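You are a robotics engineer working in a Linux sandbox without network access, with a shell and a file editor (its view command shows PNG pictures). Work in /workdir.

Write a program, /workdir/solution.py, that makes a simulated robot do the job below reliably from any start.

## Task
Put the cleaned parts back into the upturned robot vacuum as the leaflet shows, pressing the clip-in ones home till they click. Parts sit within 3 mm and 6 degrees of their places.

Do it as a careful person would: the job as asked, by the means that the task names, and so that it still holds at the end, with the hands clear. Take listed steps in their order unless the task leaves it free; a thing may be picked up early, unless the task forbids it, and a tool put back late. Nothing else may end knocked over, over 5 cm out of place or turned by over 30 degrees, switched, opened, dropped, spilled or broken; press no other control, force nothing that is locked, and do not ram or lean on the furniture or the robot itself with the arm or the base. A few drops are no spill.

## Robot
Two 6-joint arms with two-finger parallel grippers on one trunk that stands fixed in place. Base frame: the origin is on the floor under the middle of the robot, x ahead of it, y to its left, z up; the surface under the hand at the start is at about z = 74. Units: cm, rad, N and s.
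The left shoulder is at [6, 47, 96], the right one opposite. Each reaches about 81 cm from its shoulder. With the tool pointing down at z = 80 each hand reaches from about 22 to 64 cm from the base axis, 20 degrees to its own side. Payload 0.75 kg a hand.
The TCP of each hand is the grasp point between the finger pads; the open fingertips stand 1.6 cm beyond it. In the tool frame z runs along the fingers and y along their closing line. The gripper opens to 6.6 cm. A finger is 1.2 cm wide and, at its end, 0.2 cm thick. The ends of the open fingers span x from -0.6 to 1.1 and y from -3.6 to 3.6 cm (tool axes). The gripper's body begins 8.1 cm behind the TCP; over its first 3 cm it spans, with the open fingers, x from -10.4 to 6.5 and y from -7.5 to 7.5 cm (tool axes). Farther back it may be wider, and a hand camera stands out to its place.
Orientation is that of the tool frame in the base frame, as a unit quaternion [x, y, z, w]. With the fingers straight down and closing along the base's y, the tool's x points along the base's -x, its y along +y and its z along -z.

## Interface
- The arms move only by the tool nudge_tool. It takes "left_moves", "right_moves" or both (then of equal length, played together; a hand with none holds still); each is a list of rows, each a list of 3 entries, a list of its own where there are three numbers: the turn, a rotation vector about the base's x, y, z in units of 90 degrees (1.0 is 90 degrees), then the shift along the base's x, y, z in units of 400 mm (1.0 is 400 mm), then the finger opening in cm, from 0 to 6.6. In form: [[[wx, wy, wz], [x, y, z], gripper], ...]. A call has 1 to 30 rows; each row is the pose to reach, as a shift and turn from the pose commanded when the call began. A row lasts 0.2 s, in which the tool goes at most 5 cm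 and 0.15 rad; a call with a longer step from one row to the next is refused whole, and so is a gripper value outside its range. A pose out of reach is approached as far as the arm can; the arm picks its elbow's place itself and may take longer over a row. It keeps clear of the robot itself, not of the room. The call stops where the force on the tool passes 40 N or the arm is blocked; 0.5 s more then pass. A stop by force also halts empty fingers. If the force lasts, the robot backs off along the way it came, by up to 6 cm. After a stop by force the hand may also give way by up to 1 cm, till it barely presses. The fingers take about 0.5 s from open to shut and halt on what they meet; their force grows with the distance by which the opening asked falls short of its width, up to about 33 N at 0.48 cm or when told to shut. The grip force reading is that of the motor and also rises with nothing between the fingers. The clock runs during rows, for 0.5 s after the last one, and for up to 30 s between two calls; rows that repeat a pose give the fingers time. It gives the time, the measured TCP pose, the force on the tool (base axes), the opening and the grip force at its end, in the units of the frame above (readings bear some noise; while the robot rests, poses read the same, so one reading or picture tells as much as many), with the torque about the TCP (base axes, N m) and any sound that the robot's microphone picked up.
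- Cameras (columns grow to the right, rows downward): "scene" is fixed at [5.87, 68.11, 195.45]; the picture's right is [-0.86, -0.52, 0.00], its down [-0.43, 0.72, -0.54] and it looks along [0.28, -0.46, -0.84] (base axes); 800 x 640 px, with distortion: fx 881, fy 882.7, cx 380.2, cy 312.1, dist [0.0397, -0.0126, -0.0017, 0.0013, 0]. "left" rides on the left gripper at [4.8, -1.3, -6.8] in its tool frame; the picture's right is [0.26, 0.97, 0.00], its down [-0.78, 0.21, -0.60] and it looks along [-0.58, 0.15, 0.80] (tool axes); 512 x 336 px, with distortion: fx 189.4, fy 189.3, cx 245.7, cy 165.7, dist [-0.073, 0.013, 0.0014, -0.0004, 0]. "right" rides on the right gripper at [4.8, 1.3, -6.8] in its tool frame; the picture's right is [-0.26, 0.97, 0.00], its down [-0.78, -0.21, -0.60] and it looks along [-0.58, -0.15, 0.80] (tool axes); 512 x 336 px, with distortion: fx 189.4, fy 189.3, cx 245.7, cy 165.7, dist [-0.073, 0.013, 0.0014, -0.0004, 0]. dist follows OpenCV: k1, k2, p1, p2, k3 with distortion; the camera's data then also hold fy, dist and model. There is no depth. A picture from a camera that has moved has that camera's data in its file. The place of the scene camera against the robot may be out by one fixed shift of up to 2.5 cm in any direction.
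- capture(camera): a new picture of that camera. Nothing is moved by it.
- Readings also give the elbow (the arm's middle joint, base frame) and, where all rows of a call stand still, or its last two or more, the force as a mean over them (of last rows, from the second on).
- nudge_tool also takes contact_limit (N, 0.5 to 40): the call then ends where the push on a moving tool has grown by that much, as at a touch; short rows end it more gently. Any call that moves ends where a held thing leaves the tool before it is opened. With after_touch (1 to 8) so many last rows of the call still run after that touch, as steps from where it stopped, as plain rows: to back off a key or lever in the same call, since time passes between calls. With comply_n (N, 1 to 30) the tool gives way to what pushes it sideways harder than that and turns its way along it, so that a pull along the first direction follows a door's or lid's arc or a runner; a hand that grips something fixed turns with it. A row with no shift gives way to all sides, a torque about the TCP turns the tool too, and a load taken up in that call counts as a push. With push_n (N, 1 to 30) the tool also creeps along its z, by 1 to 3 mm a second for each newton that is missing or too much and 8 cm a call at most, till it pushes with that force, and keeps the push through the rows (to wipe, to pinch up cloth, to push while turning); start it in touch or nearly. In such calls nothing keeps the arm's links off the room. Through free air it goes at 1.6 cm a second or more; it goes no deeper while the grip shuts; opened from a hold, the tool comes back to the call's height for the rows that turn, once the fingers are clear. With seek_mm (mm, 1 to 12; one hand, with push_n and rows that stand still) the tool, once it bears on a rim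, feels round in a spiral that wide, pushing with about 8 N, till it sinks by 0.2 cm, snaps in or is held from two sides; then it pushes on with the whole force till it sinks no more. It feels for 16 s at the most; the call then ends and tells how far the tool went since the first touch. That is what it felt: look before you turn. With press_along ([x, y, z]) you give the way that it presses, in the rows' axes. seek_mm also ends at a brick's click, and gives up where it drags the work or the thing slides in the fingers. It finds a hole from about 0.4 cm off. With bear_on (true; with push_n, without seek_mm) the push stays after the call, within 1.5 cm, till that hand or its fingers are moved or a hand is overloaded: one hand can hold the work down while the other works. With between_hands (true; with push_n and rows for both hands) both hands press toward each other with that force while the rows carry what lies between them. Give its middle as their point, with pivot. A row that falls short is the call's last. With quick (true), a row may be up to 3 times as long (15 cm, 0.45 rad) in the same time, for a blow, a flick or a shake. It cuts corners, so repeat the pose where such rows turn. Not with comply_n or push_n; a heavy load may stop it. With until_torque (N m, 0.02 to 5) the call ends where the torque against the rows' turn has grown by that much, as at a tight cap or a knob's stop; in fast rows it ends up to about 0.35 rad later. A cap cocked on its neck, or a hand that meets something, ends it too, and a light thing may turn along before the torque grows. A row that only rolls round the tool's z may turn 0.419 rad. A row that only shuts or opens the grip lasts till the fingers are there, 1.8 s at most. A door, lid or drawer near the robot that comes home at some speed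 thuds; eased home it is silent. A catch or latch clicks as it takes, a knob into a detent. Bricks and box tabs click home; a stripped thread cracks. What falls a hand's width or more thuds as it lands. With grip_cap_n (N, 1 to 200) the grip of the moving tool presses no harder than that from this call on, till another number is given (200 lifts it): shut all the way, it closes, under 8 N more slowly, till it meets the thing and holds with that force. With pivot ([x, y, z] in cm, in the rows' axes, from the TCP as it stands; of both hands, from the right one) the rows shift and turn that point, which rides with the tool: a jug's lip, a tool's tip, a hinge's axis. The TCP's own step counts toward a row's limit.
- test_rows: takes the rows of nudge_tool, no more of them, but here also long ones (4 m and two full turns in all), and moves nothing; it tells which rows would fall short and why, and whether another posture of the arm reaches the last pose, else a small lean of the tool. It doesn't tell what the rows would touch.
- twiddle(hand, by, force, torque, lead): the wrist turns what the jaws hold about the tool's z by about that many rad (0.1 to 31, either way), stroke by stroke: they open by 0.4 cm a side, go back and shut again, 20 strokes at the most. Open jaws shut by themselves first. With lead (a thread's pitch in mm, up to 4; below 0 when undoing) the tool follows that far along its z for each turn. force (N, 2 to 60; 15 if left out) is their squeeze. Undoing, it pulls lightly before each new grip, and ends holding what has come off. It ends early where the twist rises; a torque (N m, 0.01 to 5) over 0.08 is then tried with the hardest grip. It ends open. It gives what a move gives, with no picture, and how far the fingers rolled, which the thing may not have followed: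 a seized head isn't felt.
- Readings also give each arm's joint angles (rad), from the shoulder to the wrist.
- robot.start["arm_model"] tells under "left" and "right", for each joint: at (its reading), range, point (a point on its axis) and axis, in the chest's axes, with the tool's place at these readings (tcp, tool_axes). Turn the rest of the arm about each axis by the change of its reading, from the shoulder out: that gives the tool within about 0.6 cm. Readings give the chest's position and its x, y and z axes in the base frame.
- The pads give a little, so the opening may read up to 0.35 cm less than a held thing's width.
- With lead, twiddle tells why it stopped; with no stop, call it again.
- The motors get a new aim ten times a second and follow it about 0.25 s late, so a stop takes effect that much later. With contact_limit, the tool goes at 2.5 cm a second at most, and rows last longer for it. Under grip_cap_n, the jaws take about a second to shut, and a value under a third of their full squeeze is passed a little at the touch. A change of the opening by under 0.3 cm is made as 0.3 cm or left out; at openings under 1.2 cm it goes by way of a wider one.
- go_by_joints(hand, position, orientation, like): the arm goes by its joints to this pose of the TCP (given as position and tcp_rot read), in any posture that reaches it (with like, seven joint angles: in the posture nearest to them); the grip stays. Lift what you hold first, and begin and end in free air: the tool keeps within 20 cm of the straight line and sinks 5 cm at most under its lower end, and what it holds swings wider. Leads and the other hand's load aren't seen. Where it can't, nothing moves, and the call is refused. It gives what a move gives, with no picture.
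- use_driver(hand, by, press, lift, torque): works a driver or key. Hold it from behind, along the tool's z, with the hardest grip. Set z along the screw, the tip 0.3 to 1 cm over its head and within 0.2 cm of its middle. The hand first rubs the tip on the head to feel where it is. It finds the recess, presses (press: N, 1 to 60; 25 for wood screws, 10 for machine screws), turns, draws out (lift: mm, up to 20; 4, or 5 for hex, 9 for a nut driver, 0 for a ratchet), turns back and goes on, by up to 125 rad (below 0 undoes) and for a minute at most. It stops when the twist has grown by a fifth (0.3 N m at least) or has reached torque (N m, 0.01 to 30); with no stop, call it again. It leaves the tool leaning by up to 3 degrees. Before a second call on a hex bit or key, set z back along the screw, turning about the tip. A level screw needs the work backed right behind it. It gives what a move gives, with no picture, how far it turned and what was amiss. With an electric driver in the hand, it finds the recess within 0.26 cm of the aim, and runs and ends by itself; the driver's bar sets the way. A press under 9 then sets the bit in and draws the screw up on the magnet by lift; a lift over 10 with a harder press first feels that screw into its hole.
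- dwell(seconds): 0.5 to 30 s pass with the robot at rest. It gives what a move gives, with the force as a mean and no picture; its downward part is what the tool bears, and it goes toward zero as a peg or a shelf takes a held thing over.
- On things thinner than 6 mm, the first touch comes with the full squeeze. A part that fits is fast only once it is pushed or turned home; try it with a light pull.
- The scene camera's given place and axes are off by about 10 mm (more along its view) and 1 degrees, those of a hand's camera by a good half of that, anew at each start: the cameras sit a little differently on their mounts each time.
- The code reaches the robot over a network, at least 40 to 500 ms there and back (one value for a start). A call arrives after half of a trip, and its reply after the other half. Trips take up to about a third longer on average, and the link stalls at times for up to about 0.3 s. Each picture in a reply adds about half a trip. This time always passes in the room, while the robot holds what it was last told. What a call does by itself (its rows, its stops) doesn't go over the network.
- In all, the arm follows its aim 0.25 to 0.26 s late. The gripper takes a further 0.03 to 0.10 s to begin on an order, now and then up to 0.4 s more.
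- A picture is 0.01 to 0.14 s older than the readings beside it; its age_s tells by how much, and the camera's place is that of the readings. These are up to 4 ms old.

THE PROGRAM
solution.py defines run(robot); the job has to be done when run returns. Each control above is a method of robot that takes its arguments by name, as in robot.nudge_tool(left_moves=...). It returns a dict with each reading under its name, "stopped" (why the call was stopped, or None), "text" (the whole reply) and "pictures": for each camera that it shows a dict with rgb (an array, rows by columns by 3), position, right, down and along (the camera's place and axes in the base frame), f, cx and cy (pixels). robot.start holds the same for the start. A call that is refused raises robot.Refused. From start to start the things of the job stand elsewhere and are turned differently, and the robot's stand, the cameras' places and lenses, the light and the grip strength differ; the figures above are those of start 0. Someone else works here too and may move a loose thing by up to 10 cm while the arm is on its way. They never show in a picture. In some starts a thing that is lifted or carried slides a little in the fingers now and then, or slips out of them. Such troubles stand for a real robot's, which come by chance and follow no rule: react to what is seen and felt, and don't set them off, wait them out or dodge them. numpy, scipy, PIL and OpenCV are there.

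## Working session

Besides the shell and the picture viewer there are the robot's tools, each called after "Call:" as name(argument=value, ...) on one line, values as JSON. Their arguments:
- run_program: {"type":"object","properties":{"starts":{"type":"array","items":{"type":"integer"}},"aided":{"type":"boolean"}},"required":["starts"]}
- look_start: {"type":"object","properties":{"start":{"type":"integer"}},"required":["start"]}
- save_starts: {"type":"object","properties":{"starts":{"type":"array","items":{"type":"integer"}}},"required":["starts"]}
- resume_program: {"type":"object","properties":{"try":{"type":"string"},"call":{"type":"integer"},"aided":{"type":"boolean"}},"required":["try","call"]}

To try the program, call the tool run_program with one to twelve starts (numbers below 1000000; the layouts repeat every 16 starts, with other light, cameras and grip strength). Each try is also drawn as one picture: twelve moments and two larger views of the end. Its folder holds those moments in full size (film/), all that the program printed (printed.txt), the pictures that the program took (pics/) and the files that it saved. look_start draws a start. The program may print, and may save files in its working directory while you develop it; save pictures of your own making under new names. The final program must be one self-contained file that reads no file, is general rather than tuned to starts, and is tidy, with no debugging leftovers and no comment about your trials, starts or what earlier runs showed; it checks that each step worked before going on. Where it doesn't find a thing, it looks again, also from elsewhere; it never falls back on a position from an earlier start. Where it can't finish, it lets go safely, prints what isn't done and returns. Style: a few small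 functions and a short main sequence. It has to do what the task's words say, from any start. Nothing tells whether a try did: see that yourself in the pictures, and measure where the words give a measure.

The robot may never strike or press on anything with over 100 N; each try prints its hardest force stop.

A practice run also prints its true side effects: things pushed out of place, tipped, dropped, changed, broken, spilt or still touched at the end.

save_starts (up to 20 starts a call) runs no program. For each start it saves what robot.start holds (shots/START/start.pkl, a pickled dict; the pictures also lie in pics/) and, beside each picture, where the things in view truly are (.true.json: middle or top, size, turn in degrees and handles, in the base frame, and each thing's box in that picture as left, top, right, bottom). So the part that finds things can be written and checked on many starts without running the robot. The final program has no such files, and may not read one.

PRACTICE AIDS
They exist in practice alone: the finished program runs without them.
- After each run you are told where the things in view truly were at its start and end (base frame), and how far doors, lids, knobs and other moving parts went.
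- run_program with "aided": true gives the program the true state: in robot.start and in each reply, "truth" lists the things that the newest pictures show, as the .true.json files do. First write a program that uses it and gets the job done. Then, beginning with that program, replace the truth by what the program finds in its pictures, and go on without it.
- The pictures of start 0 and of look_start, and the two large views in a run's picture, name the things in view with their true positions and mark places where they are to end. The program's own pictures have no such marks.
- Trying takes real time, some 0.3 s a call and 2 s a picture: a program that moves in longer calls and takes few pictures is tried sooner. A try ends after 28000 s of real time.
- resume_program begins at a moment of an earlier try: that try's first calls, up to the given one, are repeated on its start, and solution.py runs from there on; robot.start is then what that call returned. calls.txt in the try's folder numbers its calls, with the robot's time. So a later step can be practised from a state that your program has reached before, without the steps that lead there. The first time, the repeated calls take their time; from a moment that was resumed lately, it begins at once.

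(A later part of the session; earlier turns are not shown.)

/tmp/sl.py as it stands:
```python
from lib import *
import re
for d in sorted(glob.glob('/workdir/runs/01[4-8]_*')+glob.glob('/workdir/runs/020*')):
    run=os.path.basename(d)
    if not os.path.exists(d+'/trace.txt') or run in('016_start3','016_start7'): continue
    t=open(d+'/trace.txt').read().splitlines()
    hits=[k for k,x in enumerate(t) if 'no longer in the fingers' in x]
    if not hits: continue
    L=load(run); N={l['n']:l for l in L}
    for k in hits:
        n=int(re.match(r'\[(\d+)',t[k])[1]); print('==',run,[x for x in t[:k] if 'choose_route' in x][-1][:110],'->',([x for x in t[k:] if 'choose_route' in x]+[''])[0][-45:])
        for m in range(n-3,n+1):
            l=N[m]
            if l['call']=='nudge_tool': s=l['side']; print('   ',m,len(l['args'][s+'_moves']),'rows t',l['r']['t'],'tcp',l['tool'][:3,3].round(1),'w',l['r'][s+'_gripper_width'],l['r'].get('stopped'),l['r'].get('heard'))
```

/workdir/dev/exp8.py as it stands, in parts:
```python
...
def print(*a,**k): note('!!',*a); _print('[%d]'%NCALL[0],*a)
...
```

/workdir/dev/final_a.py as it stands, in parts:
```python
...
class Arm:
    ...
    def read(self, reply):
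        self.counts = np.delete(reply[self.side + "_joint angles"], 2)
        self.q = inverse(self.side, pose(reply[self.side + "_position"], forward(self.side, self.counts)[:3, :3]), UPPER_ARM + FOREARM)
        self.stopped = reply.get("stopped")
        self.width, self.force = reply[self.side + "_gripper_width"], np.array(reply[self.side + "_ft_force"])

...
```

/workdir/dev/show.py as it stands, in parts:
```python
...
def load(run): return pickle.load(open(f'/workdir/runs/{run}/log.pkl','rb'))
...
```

```bash
cd /workdir/dev; python3 - <<'E'
s=open('/tmp/sl.py').read()
s=s.replace("s=l['side'];","s='left' if 'left_moves' in l['args'] else 'right';").replace("l['tool'][:3,3].round(1)","l['r'][s+'_position']")
open('/tmp/sl.py','w').write(s)
E
PYTHONPATH=.:$PYTHONPATH python3 /tmp/sl.py | cut -c1-230
```

```text
== 016_start6 [507] choose_route n0 red roller right w2.6 tilt -5/-5 turn 0 from [ 24. -24.] to [38. 3.] -> ilt 20/20 turn 0 from [ 24. -15.] to [38. 3.]
    524 7 rows t 700.9 tcp [24.27, -20.69, 76.62] w 2.55 None None
    525 4 rows t 702.3 tcp [24.26, -20.58, 79.65] w 2.55 None None
    527 20 rows t 704.8 tcp [25.07, -19.07, 90.33] w 0.0 stopped in row 6 (right hand): the held thing left the tool; the commanded pose is now the measured one None
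== 017_start13 [572] choose_route n0 cassette lid right w5.6 tilt -15/-15 turn 0 from [ 56. -59.] to [ 56. -12.] ->  20/20 turn 0 from [ 55. -59.] to [ 56. -12.]
    583 7 rows t 858.6 tcp [53.87, -57.21, 76.18] w 5.49 None None
    584 5 rows t 860.2 tcp [53.92, -57.15, 78.86] w 5.59 None None
    586 20 rows t 861.6 tcp [53.96, -57.17, 79.64] w 0.0 stopped in row 1 (right hand): the held thing left the tool; the commanded pose is now the measured one None
== 017_start13 [749] choose_route n0 wheel unit left w5.0 tilt -35/55 turn None from [41. 26.] to [40. -3.] ->  35/-55 turn None from [39. 21.] to [40. -3.]
    769 7 rows t 1127.6 tcp [38.84, 22.32, 77.44] w 4.76 None None
    770 3 rows t 1128.8 tcp [38.66, 22.44, 79.81] w 4.76 None None
    772 20 rows t 1131.4 tcp [39.07, 21.5, 91.25] w 0.0 stopped in row 7 (left hand): the held thing left the tool; the commanded pose is now the measured one None
== 017_start17 [481] choose_route n0 foam filter right w5.2 tilt 21/20 turn 0 from [ 35. -53.] to [ 56. -11.] -> 20/-20 turn 0 from [ 56. -30.] to [ 56. -11.]
    498 20 rows t 843.8 tcp [55.99, -23.85, 89.15] w 3.26 None None
    499 14 rows t 847.3 tcp [54.59, -11.18, 84.95] w 3.26 None None
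    501 20 rows t 854.1 tcp [55.08, -30.98, 91.84] w 0.0 stopped in row 20 (right hand): the held thing left the tool; the commanded pose is now the measured one thud
== 018_start107 [660] choose_route n0 wheel unit left w5.3 tilt 0/0 turn None from [58. 36.] to [42. 29.] -> ilt 0/0 turn None from [57. 36.] to [47. 42.]
    675 2 rows t 949.8 tcp [54.45, 37.23, 76.94] w 6.59 None None
    676 2 rows t 950.8 tcp [54.38, 37.11, 76.74] w 6.59 None None
    677 7 rows t 952.9 tcp [54.47, 37.07, 76.76] w 5.25 None None
    678 4 rows t 955.1 tcp [54.43, 37.05, 79.37] w 0.0 stopped in row 4 (left hand): the held thing left the tool; the commanded pose is now the measured one None
== 020_start100 [161] choose_route n0 battery cover left w5.0 tilt 30/30 turn 0 from [63. 29.] to [45. -6.] -> lt -25/-25 turn 0 from [57. 26.] to [45. -6.]
    176 2 rows t 286.5 tcp [61.64, 28.17, 76.05] w 6.6 None None
    177 2 rows t 287.7 tcp [61.65, 28.18, 75.91] w 6.6 None None
    178 7 rows t 290.1 tcp [61.71, 28.18, 75.87] w 0.0 None None
    179 4 rows t 291.5 tcp [61.57, 28.13, 78.52] w 0.0 None None
== 020_start109 [195] choose_route n0 battery pack right w3.8 tilt 20/20 turn 0 from [36. 8.] to [ 39. -11.] -> t -20/-20 turn 0 from [35. 7.] to [ 39. -11.]
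    213 2 rows t 336.7 tcp [33.88, 8.05, 76.78] w 5.59 None None
    214 2 rows t 337.7 tcp [33.98, 7.93, 76.65] w 5.59 None None
    215 7 rows t 339.9 tcp [33.88, 7.78, 76.6] w 3.72 None None
    216 4 rows t 341.8 tcp [33.96, 7.8, 79.31] w 0.0 stopped in row 4 (right hand): the held thing left the tool; the commanded pose is now the measured one None
```

```bash
cd /workdir
cat dev/hooks.py dev/exp8.py; sed -n 60,80p dev/trace.py; cat dev/inj.py | head -40; python3 - <<'E'
import json,glob
f=sorted(glob.glob('/workdir/shots/0/pics/*.true.json'))[0]
print(json.load(open(f))['things'][1])
E
```

```text
# ======== dev hooks
import pickle, time
np.set_printoptions(precision=2, suppress=True, linewidth=200)
LOG = []
NCALL = [0]
def note(*a):
    _print('[%d]' % NCALL[0], *a, file=TRACE, flush=True)
TRACE = open('trace.txt', 'w'); _print = print
def print(*a, **k): note('!!', *a)
class Spy:
    def __init__(s, robot): s._r = robot
    def __getattr__(s, k):
        v = getattr(s._r, k)
        if k in ('start', 'Refused') or not callable(v): return v
        def call(**kw):
            r = v(**kw); NCALL[0] += 1
            keep = {a: b for a, b in r.items() if a not in ('pictures',)}
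            if k == 'capture':
                d = dict(list(r['pictures'].values())[0]); d['png'] = cv2.imencode('.png', np.asarray(d.pop('rgb')))[1].tobytes(); keep['pic'] = d
            LOG.append(dict(n=NCALL[0], call=k, args=kw, r=keep)); return r
        return call
_look = Arm.look
def look(self):
    p = _look(self); LOG[-1].update(side=self.side, place=p.place.copy(), tool=self.tool, w=self.width, white=np.percentile(self.whites[:25], 65, axis=0)); p.n = NCALL[0]; return p
Arm.look = look
_send = Arm.send
def send(self, path, **o):
    ok = _send(self, path, **o); LOG[-1].update(side=self.side, q=self.q.copy(), tool=self.tool, slack=self.slack.copy()); return ok
Arm.send = send
def save(): pickle.dump(LOG, open('log.pkl', 'wb'))


# ======== dev: the real run, traced
import resource
def print(*a,**k): note('!!',*a); _print('[%d]'%NCALL[0],*a)
wrap(None,'turn_on_stub',lambda r,b,step,part:lastcap().setdefault('fits',[]).append((part.kind.name,part.place)) or '%.1f %s'%(r,fmt(inv(b.seat(step,part.place))@part.place)))
wrap(None,'survey',lambda r,b:snap(b) or 'deck %s %.1f'%(b.deck[:3,3],heading(b.deck)))
_run=run
def run(robot):
    try: _run(Spy(robot))
    except Exception: note(traceback.format_exc()); _print('CRASH')
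    finally: save(); note('END cpu',time.process_time(),'MB',resource.getrusage(0).ru_maxrss//1024)
    return ok
Arm.send=send2
INJECTED=(); ASKEW=(23,)
{'name': 'battery pack', 'centre': [31.6, 22.7, 75.0], 'size': [7.2, 3.8, 2.0], 'yaw': -61.0, 'tilt': 0, 'foot_top_z': [74.0, 76.0], 'box': [248, 18, 298, 59]}
```

```bash
cd /workdir; ls; ls src dev; wc -l src/*.py solution.py; md5sum solution.py dev/final_a.py
```

```text
dev
pics
runs
shots
solution.py
src
src_016
src_017
src_019
src_021
start0
dev:
an1.py
an2.py
att.py
ba.py
base0.py
body.pkl
body1.py
build.sh
calib_logs.py
cas.py
closeup.py
crops.py
deckdet.py
depth.py
det.py
det2.py
e1.py
ed.py
episodes.pkl
episodes.py
exp1.py
exp2.py
exp3.py
exp4.py
exp5.py
exp6.py
exp7.py
exp8.py
exp9.py
feas.py
final_a.py
fing.pkl
fitarm.py
fitfing.py
fitfing2.py
fitfing3.py
fitparts.py
fitvac.py
frames.pkl
helds.py
hooks.py
hts.py
inj.py
lab.py
layouts.py
lib.py
names.py
obl.py
pr.sh
q.py
rank.py
rank2.py
replay.py
resid.py
show.py
slides.py
sm.sh
st1.py
st2.py
st3.py
stand2.pkl
sv1.py
sv2.py
sv3.py
sv4.py
sv5.py
sv6.py
svall.py
t1.py
t2.py
t_slip.py
tones.py
trace.py
v0.py
vac.pkl

src:
a_geometry.py
b_vision.py
c_robot_model.py
d_deck.py
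f_calibrate.py
g_plan.py
h_arm.py
i_find.py
j_handle.py
k_main.py
    98 src/a_geometry.py
   284 src/b_vision.py
    89 src/c_robot_model.py
   194 src/d_deck.py
   103 src/f_calibrate.py
    97 src/g_plan.py
   218 src/h_arm.py
   293 src/i_find.py
   257 src/j_handle.py
   192 src/k_main.py
  1825 solution.py
  3650 total
e88358e4694bfc8c0a69a4fd0fcda239  solution.py
e88358e4694bfc8c0a69a4fd0fcda239  dev/final_a.py
```

```bash
cd /workdir; cat src/a_geometry.py src/d_deck.py
```

```text
"""Put the cleaned parts back into the upturned robot vacuum, in the leaflet's order.

Lengths are in cm and poses are 4 x 4 matrices. Everything is found by fitting edge models to the pictures.
"""
import cv2
import numpy as np
from scipy.optimize import least_squares
from scipy.spatial import ConvexHull

X, Y, Z = np.eye(3)


class Trouble(Exception):
    """A step did not work out."""


# ---------------------------------------------------------------- poses

def unit(v):
    return v / (np.linalg.norm(v, axis=-1, keepdims=True) + 1e-12)


def pose(at=(0, 0, 0), turn=np.eye(3)):
    T = np.eye(4)
    T[:3, :3], T[:3, 3] = turn, at
    return T


def twist(x):
    return pose(x[:3], cv2.Rodrigues(np.array(x[3:], float))[0])


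def untwist(T):
    R = T[:3, :3]
    sine = np.array([R[2, 1] - R[1, 2], R[0, 2] - R[2, 0], R[1, 0] - R[0, 1]]) / 2
    angle = np.arctan2(np.linalg.norm(sine), (np.trace(R) - 1) / 2)
    return np.r_[T[:3, 3], unit(sine) * angle if angle < 3 else cv2.Rodrigues(R.copy())[0][:, 0]]


def spin(axis, degrees):
    return twist(np.r_[0, 0, 0, np.radians(degrees) * np.asarray(axis)])


def inv(T):
    return pose(-T[:3, :3].T @ T[:3, 3], T[:3, :3].T)


def apply(T, points):
    return np.asarray(points) @ T[:3, :3].T + T[:3, 3]


def raised(T, height):
    return pose(height * Z) @ T


def turned(T, degrees, pivot=np.zeros(3)):
    """The pose turned about the vertical through a point of its own."""
    return pose(apply(T, pivot)) @ spin(Z, degrees) @ pose(-apply(T, pivot)) @ T


def apart(A, B):
    """Distance and angle (degrees) between two poses."""
    x = untwist(inv(A) @ B)
    return np.linalg.norm(x[:3]), np.degrees(np.linalg.norm(x[3:]))


def heading(T):
    return np.degrees(np.arctan2(T[1, 0], T[0, 0]))


def loose(shift, turn, T=np.eye(4)):
    """Information matrix of a pose T that may be off by so many cm and degrees, along the axes that T is given in."""
    axes = np.kron(np.eye(2), T[:3, :3])
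    return axes.T @ np.diag(1 / np.r_[np.broadcast_to(shift, 3), np.radians(np.broadcast_to(turn, 3))] ** 2) @ axes


def hinged(shift, turn, T):
    """Like loose, but the turns are about the origin of the frame that T is given in."""
    lever = np.eye(6)
    lever[:3, 3:] = np.cross(T[:3, 3] @ T[:3, :3], np.eye(3)).T
    return lever.T @ loose(shift, turn, T) @ lever


def lying(T, shift=1.0, turn=8.0):
    """The information matrix for a thing that lies on a level surface of known height."""
    return loose((shift, shift, 0.15), (0.7, 0.7, turn), T)


def both(half, middle=0.0):
    return middle - half, middle + half


def lattice(xs, ys, zs):
    return np.stack(np.meshgrid(xs, ys, zs, indexing="ij"), -1).reshape(-1, 3).astype(float)


def steps(half, step):
    return np.arange(-half, half + step / 2, step)


# ---------------------------------------------------------------- the vacuum and its parts

TABLE, DECK_HEIGHT, RADIUS = 74.0, 7.0, 15.5
ON_SIDE = pose((-2.7, 0, 1.6)) @ spin(Y, 90)
BAYS = [(both(6.11), both(2.91, 9.28)), (both(7.11), both(1.49, -1.15)), (both(7.11), both(1.49, 2.11)), (both(3.71), both(2.01, -7.01)),
        *((both(1.71, x), both(4.01, 0.48)) for x in (-11.3, 11.3)), *((both(0.37, x), both(1.21, 0.48)) for x in (-8, 8))]


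def deck_shape():
    """The upturned vacuum. Its frame lies on the deck, with y toward the dust cassette's bay."""
    s = Shape(0.4)
    for x, y in BAYS:
        s.patch(x, y, 0, HOLLOW)
    s.ring(pose((0, -12.4, 0)), 1.66, 0, 0, MARK, HOLLOW).ring(pose(), 15.15, 0, 0, MARK, PALE)
    s.patch((7, 10.07), (6.2, 10.1), 0, WHITE)
    for k in (-1, 1):
        s.patch(both(0.79, 12.39 * k), both(0.49, -5.9), 0.05, HOLLOW).patch(both(0.685, 3.6 * k), both(0.99, -12.2), 0.05, ANY)
        s.drum(pose((9.02 * k, -9.69, 0)), 0.27, (0, 0.88), 0.1, ANY, rims=(1,))
    return s


def slab(x, y, z, radius, tone, kind=SOLID):
    return Shape().box(both(x), both(y), (0, z), radius, tone, kind)


def plate_on_plug(plate, plug, tone):
    return slab(*plug, 0.8, 0.05, tone, ROUND).box(both(plate[0]), both(plate[1]), (0.8, 1), 0.05, tone, ROUND)


def window(shape, x, y, z, kind, tone, face=Z):
    """The four edges round an opening."""
    for (a, b), normal in zip([((x[0], y[0]), (x[1], y[0])), ((x[0], y[1]), (x[1], y[1])),
                               ((x[0], y[0]), (x[0], y[1])), ((x[1], y[0]), (x[1], y[1]))], (Y, -Y, X, -X)):
        shape.line((*a, z), (*b, z), face, normal, 0, kind, tone)
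    return shape


def roller_shape(tone):
    s = Shape().drum(pose((0, 0, 1.4)) @ spin(Y, 90), 1.31, both(6.23), 0, tone, rims=())
    return s.box((-7, -6.23), both(1.39), (0, 2.8), 0.2, DARK).box((6.23, 7), both(1.39), (0, 2.8), 0.2, DARK)


def guard_shape():
    s = Shape(0.35).box(both(8.5), both(3.8), (0.78, 1.8), 0.04, YELLOW, ROUND)
    s.lumps.clear()
    window(s, both(6.03), both(3.23), 1.8, ROUND, YELLOW).box(both(6.2), both(0.39), (1.4, 2.4), 0.04, YELLOW, ROUND)
    for k in (-1, 1):
        s.line((-7.3, 3.23 * k, 0.78), (7.3, 3.23 * k, 0.78), -Z, -k * Y, 0, ROUND, YELLOW)
        s.block(both(8.5), both(0.28, 3.52 * k), (0.78, 1.8), 0.04).block(both(0.6, 7.9 * k), both(3.8), (0.78, 1.8), 0.04)
        s.block(both(1.2, 7.23 * k), both(3.8), (1.55, 1.8), 0.04).box(both(0.27, 8 * k), both(1.1), (0, 0.78), 0.03, DARK, ROUND)
    return s


def cassette_shape():
    s = slab(6, 2.8, 4, 0.04, SLATE)
    s.lumps.clear()
    for k in (-1, 1):
        window(s, both(2.82, 2.93 * k), both(2.53), 4, SOLID, ANY)
        s.block(both(6), both(0.135, 2.665 * k), (0, 4), 0.04).block(both(0.125, 5.875 * k), both(2.8), (0, 4), 0.04)
    return s.block(both(0.11), both(2.8), (0, 4), 0.04).block(both(6), both(2.8), (0, 0.25), 0.04)


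def wheel_shape():
    axle = pose((0, 0, 2.8)) @ spin(Y, 90)
    s = slab(1.62, 3.91, 3, 0.22, DARK).drum(axle, 2.6, both(0.95), 0.4, DARK)
    return s.ring(axle, 1.71, 0.95, 0, MARK, WHITE).ring(axle, 1.71, -0.95, 0, MARK, WHITE, -1)


def caster_shape():
    barrel = [(k * x, r * np.cos(a), 2.33 + 0.97 * r * np.sin(a)) for x, r in ((0.44, 1.11), (0.91, 0.66)) for k in (-1, 1)
              for a in np.linspace(0, np.pi, 7)]
    return Shape(0.12).drum(pose(), 1.55, (0, 2.33), 0.05, PALE).facets(np.array(barrel), DARK)


def brush_shape():
    s = Shape(0.15).drum(pose(), 1.09, (0, 1.65), 0.08, ORANGE)
    for k in (-1, 1):
        s.drum(pose((0, 0, 1)) @ spin(Y, 90 * k), 0.24, (1, 2.2), 0.05, ORANGE, rims=(1,))
        a, b, c, d = [(k * x, y, 1.12) for x, y in ((2.2, -0.08), (4.6, -0.45), (4.6, 0.45), (2.2, 0.08))]
        s.line(a, b, Z, -Y, 0, MARK, DARK).line(b, c, Z, k * X, 0, MARK, DARK).line(c, d, Z, Y, 0, MARK, DARK)
        s.block(both(1.2, 3.4 * k), both(0.3), (1, 1.1), 0.03)
    return s


class Grasp:
    """The tool's pose in a part's frame, the part's width there, and how much worse than the best grasp it is.

    A rough grasp is good for turning a part over, but not for putting it in."""

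    def __init__(self, tool, width, cost, rough, room):
        self.tool, self.width, self.cost, self.rough = tool, width, cost, rough
        self.opening, self.release = min(WIDE, width + 1.8), min(WIDE, width + room)


def pinches(turns, points, width, cost=0.0, pitches=steps(55, 5), past=None, rest=pose(), room=1.8):
    """Grasps that close along y, turned by turns. The fingertips end at the point's height, or so far past the point."""
    grasps = []
    for turn, point, pitch in [(t + flip, p, a) for t in turns for flip in (0, 180) for p in points for a in pitches]:
        raised = 0.49 * abs(np.sin(np.radians(pitch))) if past is None else 0
        tool = pose(np.add(point, raised * Z)) @ spin(Z, turn) @ spin(Y, pitch) @ DOWN @ pose((-0.33, 0, (past or 0) - TIP))
        grasps.append(Grasp(inv(rest) @ tool, width, cost + 0.3 * np.hypot(*point[:2]), past is not None, room))
    return grasps


class Kind:
    """A kind of part. Its frame lies in the middle of its underside, as it is to sit in the vacuum.

    usual is the share of its edges that a picture shows as a rule, and blob the patch of it that has its tone."""

    def __init__(self, name, shape, size, tone, usual, grasps, turns=(0, 180), rests=(pose(),), blob=None):
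        self.name, self.shape, self.size, self.tone, self.usual = name, shape, np.array(size), tone, usual
        self.grasps, self.turns, self.rests, self.blob = grasps, turns, rests, blob
        self.corners = lattice(*[both(half) for half in (self.size[:2] if blob is None else np.array(blob)) / 2], (0, size[2]))
        for grasp in grasps:    # the camera ought to see the near end of a part in the hand
            grasp.cost += np.clip(1.5 * (apply(inv(grasp.tool), self.corners)[:, 0].max() - 4.3), 0, 4)

    def doubt(self, rest):
        """The turns that a part may have against its footprint."""
        if self.blob is not None:
            return range(0, 180, 12)
        sides = np.abs(rest[:2, :3]) @ self.size
        return [a + b for a in (-8, 0, 8) for b in range(0, 180 if rest[2, 2] > 0.5 else 360, 90 if np.ptp(sides) < 2.5 else 180)]


def along(offsets, height):
    return [(x, 0, height) for x in offsets]


def roller_grasps():
    """From above, or leaning about the roller's axis to fetch it from far off."""
    grasps = pinches([0], along((0, -3.4, 3.4, -5, 5), 0.9), 2.6, room=0.8)
    for lean in (-20, 20):
        leaning = pose(1.4 * Z) @ spin(X, lean) @ pose(-1.4 * Z)
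        grasps += pinches([0], along((0, -3.4, 3.4), 1.4), 2.6, 1, steps(30, 10), past=0.4, rest=leaning)
    return grasps


def filter_grasps():
    return pinches([0], [(0, 0, 0.55)], 4.6) + pinches([90], [(0, 0, 0.55)], 5.2, 0.3)


SLANTS = (-55, -50, -45, 45, 50, 55)
DECK = deck_shape()
CASING = Shape().drum(pose(), RADIUS, (-DECK_HEIGHT, -0.03), 0, ANY)
BATTERY = Kind("battery pack", slab(3.6, 1.9, 2.03, 0.3, BLUE).patch(both(2.53), both(1.22), 2.05, WHITE), (7.2, 3.8, 2), BLUE, 0.8,
               pinches([0], along((0, -1.5, 1.5), 0.95), 3.8), turns=(0,))
COVER = Kind("battery cover", plate_on_plug((4.2, 2.5), (3.6, 1.9), DARK), (8.4, 5, 1), DARK, 0.85,
             pinches([0], along((0, -1, 1, -2.5, 2.5), 0.5), 5))
GREEN_ROLLER, RED_ROLLER = (Kind(name + " roller", roller_shape(tone), (14, 2.8, 2.8), tone, 0.7, roller_grasps(), turns=(0,))
                            for name, tone in (("green", GREEN), ("red", RED)))
GUARD = Kind("roller guard", guard_shape(), (17, 7.6, 2.4), YELLOW, 0.7, pinches([0], along((0, -4.7, 4.7), 1.5), 0.8))
CASSETTE = Kind("dust cassette", cassette_shape(), (12, 5.6, 4), STEEL, 0.6,
                pinches([0], along((0, -2.4, 2.4, -4, 4), 2.4), 5.6) + pinches([90], [(0, 0, 2.7)], 0.25, 0.5, steps(45, 5))
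                + pinches([0], lattice(both(3.6), both(2.66), [3.3]), 0.25, 0, SLANTS, past=1)
                + pinches([90], lattice(both(5.87), both(0.5), [3.3]), 0.25, 0, SLANTS, past=1), turns=(0,))
FOAM = Kind("foam filter", slab(2.6, 2.3, 1.3, 0.08, DARK), (5.2, 4.6, 1.3), DARK, 0.85, filter_grasps())
PLEATED = Kind("pleated filter", window(slab(2.6, 2.3, 1.4, 0.05, TEAL), both(2.31), both(2), 1.4, MARK, TEAL), (5.2, 4.6, 1.4), TEAL, 0.65,
               filter_grasps())
LID = Kind("cassette lid", plate_on_plug((6, 2.8), (5.6, 2.4), STEEL), (12, 5.6, 1), STEEL, 0.75,
           pinches([0], along((0, -2.4, 2.4, -4, 4), 0.5), 5.6))
BRUSH = Kind("side brush", brush_shape(), (9.2, 2.2, 1.7), ORANGE, 0.75, pinches([0, -25, 25], [(0, 0, 0.5)], 2.2), blob=(2.2, 2.2))
CASTER = Kind("swivel caster", caster_shape(), (3.1, 3.1, 3.4), DARK, 0.68, pinches(range(0, 180, 30), [(0, 0, 1.2)], 3.1), blob=(2, 2))
WHEEL = Kind("wheel unit", wheel_shape(), (3.2, 7.8, 5.4), DARK, 0.8,
             pinches([90], [(0, 0, 3.4)], 1.9) + pinches([0], [(0, 0, 3.88)], 5, 0.5, steps(70, 5), past=0.4)
             + pinches([90], [(0, 0, 1.1)], 5.3, rest=ON_SIDE), rests=(pose(), ON_SIDE))


class Step:
    """One of the leaflet's steps: the part, and where its underside is to sit on the deck (or in another part).

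    It meets the rim of its bay so far above that seat, and is let go so far above it. Walls hide what lies in the bay."""

    def __init__(self, kind, seat, rim, release, bay=None, clips=True, within=None):
        self.kind, self.seat, self.rim, self.release, self.clips, self.within = kind, pose(seat), rim, release, clips, within
        self.walls = Shape()
        for k in (-1, 1) if bay else ():
            self.walls.block(both(5, k * (bay[0] + 5)), both(15), (-3, rim - 0.03))
            self.walls.block(both(15), both(5, k * (bay[1] + 5)), (-3, rim - 0.03))


STEPS = [Step(BATTERY, (0, -7.01, -2.8), 2.8, 2.0, (3.71, 2.01), clips=False),
         Step(COVER, (0, -7.01, -0.6), 0.6, 0.25, (3.71, 2.01)),
         Step(GREEN_ROLLER, (0, 2.11, -2.2), 2.2, 1.45, (7.11, 1.49), clips=False),
         Step(RED_ROLLER, (0, -1.15, -2.2), 2.2, 1.45, (7.11, 1.49), clips=False),
         Step(GUARD, (0, 0.48, -0.8), 0.8, 0.2, (8.37, 1.21)),
         Step(CASSETTE, (0, 9.28, -3.5), 3.5, 1.3, (6.11, 2.91)),
         Step(FOAM, (2.93, 0, 0.25), 3.75, 3.33, clips=False, within=CASSETTE),
         Step(PLEATED, (2.93, 0, 1.55), 2.45, 2.03, clips=False, within=CASSETTE),
         Step(LID, (0, 0, 3.3), 0.7, 0.35, within=CASSETTE),
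         Step(CASTER, (0, -12.4, -1.5), 1.5, 0.45, (1.66, 1.66)),
         *(Step(WHEEL, (x, 0.48, -3), 3, 0.3, (1.71, 4.01)) for x in (11.3, -11.3)),
         *(Step(BRUSH, (x, -9.69, 0), 0.88, 0.25) for x in (9.02, -9.02))]
```

```bash
cd /workdir; cat src/b_vision.py src/g_plan.py
```

```text
# ---------------------------------------------------------------- edge models

SOLID, ROUND, MARK = range(3)   # a corner of a body, a mere outline, a line drawn on a face
BLACK, DARK, HOLLOW, PALE, WHITE, ANY, BLUE, STEEL, SLATE, TEAL, GREEN, YELLOW, ORANGE, RED = range(14)
# Least and most brightness against the table, hue, saturation, and whether it is brighter than what lies around it.
TONES = np.array([
    (0, 0.25, 185, 0, -1), (0, 0.45, 185, 0, -1), (0, 0.6, 185, 0, -1), (0.3, 1.5, 185, 0, 0), (0.35, 1.6, 185, 0, 1),
    (0, 9, 0, -1, 0), (0.1, 0.9, 192, 0.28, 0), (0.1, 0.95, 175, 0.16, 0), (0.1, 1.1, 175, 0.1, 0),
    (0.1, 0.9, 148, 0.19, 0), (0.1, 0.9, 79, 0.26, 0), (0.15, 1.1, 18, 0.3, 0), (0.15, 1, 352.5, 0.35, 0), (0.1, 0.9, 331.5, 0.44, 0)])


class Shape:
    """Points along a body's edges, and the convex lumps (sets of planes) that it is made of."""

    def __init__(self, step=0.25):
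        self.step, self.rows, self.lumps = step, np.zeros((0, 16)), []

    def add(self, points, along, n1, n2, radius, kind, tone, gap):
        """A row holds a point, the edge's direction, its two faces' normals, its rounding, kind, tone and spacing."""
        columns = [np.broadcast_to(c, points.shape) for c in (points, along, n1, n2)]
        self.rows = np.vstack([self.rows, np.hstack(columns + [np.tile([radius, kind, tone, gap], (len(points), 1))])])
        return self

    def count(self, length, least):
        return max(least, round(length / self.step))

    def line(self, a, b, n1, n2, radius, kind, tone):
        a, b = np.array(a, float), np.array(b, float)
        length = np.linalg.norm(b - a)
        trim = min(0.12, length / 4)
        n = self.count(length - 2 * trim, 1)
        s = trim + (length - 2 * trim) * (np.arange(n)[:, None] + 0.5) / n
        return self.add(a + unit(b - a) * s, unit(b - a), n1, n2, radius, kind, tone, length / n)

    def ring(self, frame, size, z, radius, kind, tone, face=1):
        n = self.count(2 * np.pi * size, 12)
        a = 2 * np.pi * np.arange(n)[:, None] / n
        u, v, w = frame[:3, :3].T
        out = np.cos(a) * u + np.sin(a) * v
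        return self.add(frame[:3, 3] + out * (size - radius) + w * (z - face * radius), np.cross(w, out),
                        face * w, out, radius, kind, tone, 2 * np.pi * size / n)

    def patch(self, x, y, z, tone, frame=pose()):
        for k, (u, v) in enumerate(((x, y), (y, x))):
            for side in (0, 1):
                a = np.full((2, 3), float(z))
                a[:, k], a[:, 1 - k] = u, v[side]
                self.line(*apply(frame, a), frame[:3, 2], frame[:3, 1 - k] * (2 * side - 1), 0, MARK, tone)
        return self

    def box(self, x, y, z, radius, tone, kind=SOLID):
        core = np.array([x, y, z], float) + [radius, -radius]
        for k, si, sj in np.ndindex(3, 2, 2):
            i, j, a = (k + 1) % 3, (k + 2) % 3, np.zeros((2, 3))
            a[:, k], a[:, i], a[:, j] = core[k], core[i, si], core[j, sj]
            self.line(*a, np.eye(3)[i] * (2 * si - 1), np.eye(3)[j] * (2 * sj - 1), radius, kind, tone)
        return self.block(x, y, z, 0.03 + 0.3 * radius)

    def drum(self, frame, size, z, radius, tone, rims=(0, 1)):
        u, v, w = frame[:3, :3].T
        for end in rims:
            self.ring(frame, size, z[end], radius, SOLID, tone, 2 * end - 1)
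        for n1, n2 in ((u, v), (v, -u), (-u, -v), (-v, u)):
            self.line(frame[:3, 3] + w * (z[0] + radius), frame[:3, 3] + w * (z[1] - radius), n1, n2, size, ROUND, tone)
        a = np.arange(12)[:, None] * np.pi / 6
        normals = np.r_[np.cos(a) * u + np.sin(a) * v, [-w, w]]
        far = np.r_[[0.965 * size] * 12, -z[0], z[1]] - 0.03 - 0.3 * radius
        self.lumps.append(np.c_[normals, far + normals @ frame[:3, 3]])
        return self

    def block(self, x, y, z, shrink=0.0):
        ends = np.array([x, y, z], float)
        self.lumps.append(np.c_[np.r_[-np.eye(3), np.eye(3)], np.r_[-ends[:, 0], ends[:, 1]] - shrink])
        return self

    def hull(self, points, shrink=0.0):
        planes = np.unique(ConvexHull(points).equations.round(5), axis=0)
        self.lumps.append(np.c_[planes[:, :3], -planes[:, 3] - shrink])
        return self

    def facets(self, points, tone):
        hull = ConvexHull(points)
        normals = hull.equations[:, :3]
        for (i, k), j in np.ndenumerate(hull.neighbors):
            if j > i and normals[i] @ normals[j] < 0.999:
                self.line(*points[np.delete(hull.simplices[i], k)], normals[i], normals[j], 0, ROUND, tone)
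        return self.hull(points, 0.03)

    def hides(self, eye, points, margin=0.0):
        hidden, rays = np.zeros(len(points), bool), points - eye
        for planes in self.lumps:
            room = (planes[:, 3] + margin - planes[:, :3] @ eye)[:, None]
            rate = planes[:, :3] @ rays.T
            t = room / np.where(np.abs(rate) < 1e-9, 1e-9, rate)
            hidden |= np.where(rate < 0, t, 0).max(0) < np.where(rate >= 0, t, 1).min(0)
        return hidden

    def room(self, points):
        """About how far the points lie outside the body."""
        return np.min([(points @ planes[:, :3].T - planes[:, 3]).max(-1) for planes in self.lumps], axis=0)

    def extent(self):
        return np.linalg.norm(self.rows[:, :3], axis=1).max() + 1 if len(self.rows) else np.inf

    def outline(self, T, others=()):
        """Rows seen by a camera that has the body at T; for every row its point, outward way and whether it is outline."""
        p, along, n1, n2 = self.rows[:, :12].reshape(-1, 4, 3).transpose(1, 0, 2)
        radius, kind = self.rows[:, 12], self.rows[:, 13]
        eye = inv(T)[:3, 3]
        view = unit(p - eye)
        f1, f2 = (n1 * view).sum(1) < 0, (n2 * view).sum(1) < 0
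        out = np.cross(along, p - eye)
        grown = radius / np.sqrt(np.clip(1 - radius ** 2 / ((out ** 2).sum(1) + 1e-9), 0.3, 1))
        out = unit(out) * np.where((out * np.where((kind == MARK)[:, None], n2, n1 + n2)).sum(1) < 0, -1, 1)[:, None]
        rim = (f1 != f2) & (kind != MARK)
        at = p + np.where(rim[:, None], out * grown[:, None], unit(n1 + n2) * radius[:, None])
        seen = np.where(kind == MARK, (n1 * view).sum(1) < -0.15, rim | (f1 & f2 & (kind == SOLID)))
        seen = np.flatnonzero(seen & (apply(T, at)[:, 2] > 1.5))
        seen = seen[~self.hides(eye, at[seen])]
        for other, place, margin in others:
            to = inv(place)
            seen = seen[~other.hides(to[:3, 3], apply(to @ T, at[seen]), margin)]
        return seen, at, out, rim | (kind == MARK)


def likeness(rgb, tone, lenient=1.0):
    """How well colours match a tone (0 to 1), and how strongly they show it."""
    least, most, hue, full, bright = tone
    total = rgb.sum(-1) + 0.05
    u, v = (rgb[..., 0] - rgb[..., 2]) / total, (2 * rgb[..., 1] - rgb[..., 0] - rgb[..., 2]) / total / 1.732
    along = u * np.cos(np.radians(hue)) + v * np.sin(np.radians(hue))
    across = v * np.cos(np.radians(hue)) - u * np.sin(np.radians(hue))
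    coloured = ((along - np.clip(along, 0.62 * full / lenient, 1.5 * full * max(1, lenient - 0.3))) / (0.15 * full + 1e-6)) ** 2
    coloured += (across / (0.012 + 0.07 * np.abs(along)) / lenient) ** 2
    grey = np.maximum(np.hypot(along - 0.02, across) - 0.03, 0) ** 2 / (0.03 * lenient ** 2) ** 2
    off = (total / 3 - np.clip(total / 3, least, most)) ** 2 / 0.1 ** 2 + np.where(full > 0, coloured, grey * (full == 0))
    return np.exp(-0.5 * off), np.where(full > 0, along, bright * total / 3)


def table_white(rgb):
    """The colour of the table, taken as the bright end of the picture's greys."""
    px = np.float32(rgb[::3, ::3].reshape(-1, 3))
    px = px[np.ptp(px, axis=1) < 0.22 * px.max(1)]
    level = px.mean(1)
    low, high = np.percentile(level, [80, 97])
    return np.median(px[(level >= low) & (level <= high)], axis=0)


class Picture:
    """A picture in units of the table's white, with the camera's place and the things that block its view."""

    def __init__(self, data, white, place=None):
        self.f, self.c = np.array([data["f"], data.get("fy", data["f"])]), np.array([data["cx"], data["cy"]])
        self.dist, self.place, self.blocks, self.maps = np.array(data.get("dist", np.zeros(5))), place, [], {}
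        if place is None:
            u, _, v = np.linalg.svd(np.array([data["right"], data["down"], data["along"]]).T)
            self.place = pose(data["position"], u @ v)
        self.rgb = cv2.GaussianBlur(np.float32(data["rgb"]), (0, 0), 0.7) / np.float32(white)

    def project(self, points):
        xy = points[..., :2] / np.maximum(points[..., 2:], 0.3)
        x, y = xy[..., 0], xy[..., 1]
        r2 = np.minimum(x * x + y * y, 3.5)
        k1, k2, p1, p2, k3 = self.dist
        xy = xy * (1 + r2 * (k1 + r2 * (k2 + r2 * k3)))[..., None]
        xy += np.stack([2 * p1 * x * y + p2 * (r2 + 2 * x * x), p1 * (r2 + 2 * y * y) + 2 * p2 * x * y], -1)
        return xy * self.f + self.c

    def inside(self, px, border=3):
        return np.all((px > border) & (px < np.array(self.rgb.shape[1::-1]) - 1 - border), axis=-1)

    def sample(self, px):
        return cv2.remap(self.rgb, np.float32(px), None, cv2.INTER_LINEAR, borderMode=cv2.BORDER_REPLICATE)

    def seen_from_camera(self, place, others):
        to = inv(self.place)
        return to @ place, [(shape, to @ T, margin) for shape, T, margin in [*self.blocks, *others]]

    def probe(self, shape, T, others, reach):
        """Look for each edge point along its normal: places (pixels), their scores, and how the pose moves them."""
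        seen, at, out, rim = shape.outline(T, others)
        px = self.project(apply(T, at[seen]))
        seen, px = seen[self.inside(px)], px[self.inside(px)]
        if len(seen) < 6:
            return None
        at, out, rim, rows = at[seen], out[seen], rim[seen], shape.rows[seen]
        along = self.project(apply(T, at + 0.01 * rows[:, 3:6])) - px
        share = np.minimum(1, np.linalg.norm(along, axis=1) * 25 * rows[:, 15]) * np.where(rim, 1, 0.3)
        along = unit(along)
        normal = along[:, ::-1] * [1, -1]
        normal *= np.sign(((self.project(apply(T, at + 0.01 * out)) - px) * normal).sum(1))[:, None]
        offsets = np.arange(-reach - 2, reach + 3)
        grid = px[:, None] + offsets[:, None] * normal[:, None]
        rgb = sum(self.sample(grid + k * along[:, None]) for k in (-1.3, 0, 1.3)) / 3
        jump = np.linalg.norm(rgb[:, 2:] - rgb[:, :-2], axis=2)
        a, b, c = jump[:, :-2], jump[:, 1:-1], jump[:, 2:]
        where = offsets[2:-2] + np.clip(0.5 * (a - c) / np.minimum(a - 2 * b + c, -1e-6), -0.5, 0.5)
        inner, outer = rgb[:, :-4], rgb[:, 4:]
        contrast = b / (0.1 + (inner + outer).mean(2) / 2)
        score = (b >= a) * (b > c) * contrast ** 2 / (contrast ** 2 + 0.15 ** 2) * self.inside(grid[:, 2:-2], 1)
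        tone = TONES[rows[:, 14].astype(int)].T[:, :, None]
        (own, strong), (beyond, weak) = likeness(inner, tone, 1.7), likeness(outer, tone, 1.7)
        score *= own * np.where(rim[:, None], np.where(strong >= weak, 1, 0.15), 0.8 * beyond)
        slope = np.stack([((self.project(apply(T, at + 0.001 * e)) - px) * normal).sum(1) for e in np.eye(3)], 1) * 1000
        return dict(J=np.c_[slope, np.cross(at, slope)], where=where, score=score, share=share, seen=seen, px=px, normal=normal)

    def fit(self, shape, expected, info, others=(), reaches=(10, 5, 3, 2), start=None):
        """Pull a shape onto the picture's edges, held by the prior (expected, info)."""
        T0, others = self.seen_from_camera(expected, others)
        T = T0 if start is None else inv(self.place) @ start
        for reach in reaches:
            found = self.probe(shape, T, others, reach)
            if found is None:
                return Fit(expected, 0.0, 0.0, np.zeros((6, 6)))
            J, x, off = found["J"], np.zeros(6), untwist(inv(T0) @ T)
            for width in np.array([0.6, 0.45, 0.35, 0.3]) * reach + 0.2:
                where, weight = nearest_edges(found, J @ x, width)
                H = 2 * (J.T * weight) @ J
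                x = np.linalg.solve(H + info, 2 * (J.T * weight) @ where - info @ off)
            T = T @ twist(x)
        amount = found["share"].sum()
        return Fit(self.place @ T, nearest_edges(found, J @ x, 1.0)[1].sum() / amount, amount, H)

    def edge_maps(self, spread):
        """For eight directions, how near each pixel is to an edge that runs that way."""
        if spread not in self.maps:
            gx, gy = (cv2.Sobel(self.rgb, cv2.CV_32F, i, 1 - i, scale=0.25) for i in (1, 0))
            level = 0.1 + cv2.blur(self.rgb, (5, 5)).mean(2)
            slopes = [np.linalg.norm(gx * np.cos(a) + gy * np.sin(a), axis=2) / level for a in np.arange(8) * np.pi / 8]
            edges = [np.float32(np.maximum(slopes[k] - 2 * slopes[k - 4], 0)) ** 2 for k in range(8)]
            edges = [cv2.dilate(e / (e + 0.12 ** 2), np.ones((spread, spread))) for e in edges]
            self.maps[spread] = np.float16([cv2.GaussianBlur(e, (0, 0), spread / 2.5) for e in edges])
        return self.maps[spread]

    def sweep(self, shape, place, shifts, spread, others=()):
        """How well the shape's outline meets edges at each of these shifts (in its own axes)."""
        T, others = self.seen_from_camera(place, others)
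        seen, at, _, rim = shape.outline(T, others)
        seen = seen[rim[seen] & self.inside(self.project(apply(T, at[seen])))]
        seen = seen[::max(1, len(seen) // 120)]
        if len(seen) < 6:
            return np.zeros(len(shifts))
        points, maps = apply(T, at[seen]), self.edge_maps(spread)
        way = self.project(apply(T, at[seen] + 0.01 * shape.rows[seen, 3:6])) - self.project(points)
        bins = np.round(np.arctan2(way[:, 0], -way[:, 1]) * 8 / np.pi).astype(int) % 8
        px = np.round(self.project(points + (shifts @ T[:3, :3].T)[:, None])).astype(int)
        return maps[bins, px[..., 1].clip(0, maps.shape[1] - 1), px[..., 0].clip(0, maps.shape[2] - 1)].mean(1, float)

    def search(self, shape, place, info, span, turns, others=(), tries=3):
        """Fit a shape that may lie up to span cm to the side of the given place, and be turned by any of these turns."""
        pixel = np.linalg.norm(place[:3, 3] - self.place[:3, 3]) / self.f[0]
        grid = steps(np.ceil(span / 3 / pixel) * 3 * pixel, 3 * pixel)
        shifts, starts = lattice(grid, grid, [0]), []
        for turn in turns:
            T = turned(place, turn, (shape.rows[:, :3].min(0) + shape.rows[:, :3].max(0)) / 2)
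            score = self.sweep(shape, T, shifts @ T[:3, :3], 5, others)
            starts.append((score.max(), pose(shifts[score.argmax()]) @ T))
        starts = [T for _, T in sorted(starts, key=lambda s: -s[0])[:tries]]
        return max((self.fit(shape, T, info, others, (8, 5, 3, 2)) for T in starts), key=lambda fit: fit.quality)

    def shows(self, points, others=()):
        """Which of these points of the room are in the picture and not hidden, and their pixels."""
        local = apply(inv(self.place), points)
        px = self.project(local)
        seen = self.inside(px) & (local[:, 2] > 0.55 * np.linalg.norm(local, axis=1))
        for shape, place, margin in [*self.blocks, *others]:
            to = inv(place)
            seen[seen] = ~shape.hides(apply(to, self.place[:3, 3]), apply(to, points[seen]), margin)
        return seen, px


class Fit:
    """A pose, the share of the visible edges that agree with it, their amount, and the information they give."""

    def __init__(self, place, quality, amount, info):
        self.place, self.quality, self.amount, self.info = place, quality, amount, info


def nearest_edges(found, guess, width):
    weight = found["score"] * np.exp(-0.5 * ((found["where"] - guess[:, None]) / width) ** 2)
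    best = weight.argmax(1)[:, None]
    return np.take_along_axis(found["where"], best, 1)[:, 0], np.take_along_axis(weight, best, 1)[:, 0] * found["share"]


# ---------------------------------------------------------------- choosing grasps and routes

LIMITS = np.array([(-2.2, -1.6, 0.55, -1.7, 0.3, -2.9), (2.2, 1.18, 2.7, 1.7, 2.1, 2.9)])
EASY = np.array([(-1.8, -1.0, 1.0, -0.8, 0.7, -2.4), (1.8, 0.85, 2.4, 0.8, 1.8, 2.4)])
STAND = Shape().block((-40, 17.7), both(70), (60, 82.4))
for shoulder in SHOULDER.values():
    STAND.drum(pose(shoulder), 9.5, (-20, 0), 0, ANY)
HULL = Shape().drum(pose(), RADIUS + 0.7, (-DECK_HEIGHT, 0.05), 0, ANY)
BODY = np.r_[lattice((-0.5, 3.3), np.linspace(-7.4, 7.4, 5), (-8, -11)), lattice((-8.3, -4.5), (-3.3, 0, 3.3), (-8.3, -11)),
             lattice((-10.4,), (-3, 0, 3), (-11, -14)), lattice((6.4,), (-3, 0, 3), (-7.5, -9)), lattice((4.8,), (-3, 0, 3), (-6.2,)),
             lattice((-4, 4), (-4, 4), (-15, -20))]


def finger_points(openings):
    cuts = [(TIP, -0.2, 0.85, 0.2), (0.9, -0.45, 1.0, 0.5), (0.1, -0.7, 1.15, 0.85), (-0.9, -1.05, 1.35, 1.3),
            (-2.4, -1.6, 1.8, 2.0), (-4, -2.2, 2.9, 2.3), (-6.5, -2.9, 2.9, 2.3)]
    shut = np.array([(x, k * (y + 1e-6), z) for z, x0, x1, thick in cuts for x in (x0, x1) for y in (0, thick) for k in (-1, 1)])
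    return shut + np.multiply.outer(openings, np.sign(shut) * Y / 2)


def strain(side, T):
    """How awkward tool poses are for an arm and its camera; infinite where it can't take them."""
    q = inverse(side, T)
    over = np.maximum((q - EASY[1]) / (LIMITS[1] - EASY[1]), (q - EASY[0]) / (LIMITS[0] - EASY[0])).clip(0)
    tilt = np.degrees(np.arccos(np.clip(-T[..., 2, 2], -1, 1)))
    sight = np.degrees(np.arcsin(np.clip(T[..., 2, :3] @ unit(np.array([4.5, 0, -8.4])), -1, 1)))
    cost = 3 * (over ** 2).sum(-1) + (tilt / 40) ** 2 + (np.maximum(52 - sight, 0) / 25) ** 2
    lowest = T[..., 2, 3] + (T[..., 2, :3] @ BODY.T).min(-1)
    return np.where((over.max(-1) < 1) & (tilt < 58) & (lowest > TABLE + 0.5), cost, np.inf)


def clearance(points, obstacles):
    """For each set of points, the least room to the table, the robot's stand and the obstacles (shape, place)."""
    room = np.minimum(points[..., 2] - TABLE, STAND.room(points))
    for shape, place in obstacles:
        local = apply(inv(place), points)
        near = np.linalg.norm(local, axis=-1) < shape.extent() + 3
        room[near] = np.minimum(room[near], shape.room(local[near]))
    return room.min(-1)


def crowding(tools, openings, obstacles):
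    """A cost for the hand at these poses and on its way down to them; infinite where it would hit something."""
    fingers, body = ((points @ np.swapaxes(tools[:, :3, :3], 1, 2) + tools[:, None, :3, 3]) for points in (finger_points(openings), BODY))
    near = clearance(np.concatenate([fingers, fingers + 1.5 * Z, fingers + 3 * Z], 1), obstacles)
    far, stand = clearance(body, obstacles), np.minimum(STAND.room(fingers).min(1), STAND.room(body).min(1) - 0.8)
    return np.where((near < 0.03) | (far < 0.5), np.inf, 4 * (0.3 - near).clip(0) + 0.5 * (2 - far).clip(0) + 4 * (2 - stand).clip(0))


def reach_costs(kind, places):
    """For each place of the part (rows), the cost of holding it there with each arm and grasp (columns)."""
    grasps, costs = np.array([grasp.tool for grasp in kind.grasps]), []
    for some in np.array_split(places, 1 + len(places) // 30):
        tools = some[:, None] @ grasps
        above = tools + (pose(5 * Z) - pose())
        costs.append(np.hstack([strain(side, tools) + np.where(np.isfinite(strain(side, above)), 0, np.inf) for side in SHOULDER]))
    return np.vstack(costs)


def plan_route(kind, start, goals, spots, obstacles, shunned=()):
    """The cheapest way to one of the goals, if need be with stops at spots: a list of (side, grasp, place to put it)."""
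    holds = [(side, grasp) for side in SHOULDER for grasp in kind.grasps]
    places = [start, *goals, *spots]
    cost = reach_costs(kind, places) + [grasp.cost / 2 for _, grasp in holds]
    cost[0] += [3 * sum(side == s and apart(grasp.tool, g.tool)[1] < 20 for s, g in shunned) for side, grasp in holds]
    cost[1:1 + len(goals)] += [25 * grasp.rough for _, grasp in holds]
    checked = set()
    for _ in range(150):
        route = cheapest_route(cost, len(goals), 3 if spots else 1)
        fresh = {place for leg in route for place in leg[::2]} - checked
        if not fresh:
            return [(*holds[hold], places[to]) for _, hold, to in route]
        for place in fresh:
            usable = np.flatnonzero(np.isfinite(cost[place]))
            grasps = [holds[hold][1] for hold in usable]
            openings = [grasp.release if 0 < place <= len(goals) else grasp.opening for grasp in grasps]
            tools = places[place] @ np.array([grasp.tool for grasp in grasps])
            cost[place, usable] += crowding(tools, openings, obstacles + [(kind.shape, places[place])])
        checked |= fresh
    return []


def cheapest_route(cost, goals, legs):
    """Legs (from, hold, to) from place 0 to one of the next so many places."""
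    left, choices, route, at = np.r_[np.inf, np.zeros(goals), np.full(len(cost) - goals - 1, np.inf)], [], [], 0
    for _ in range(legs):
        onward = cost + left[:, None]
        total = cost + onward.min(0) + 5
        choices.append((total.min(1) < left, total.argmin(1), onward.argmin(0)))
        left = np.minimum(left, total.min(1))
    for better, hold, to in choices[::-1]:
        if better[at]:
            route.append((at, hold[at], to[hold[at]]))
            at = route[-1][2]
    return route
```

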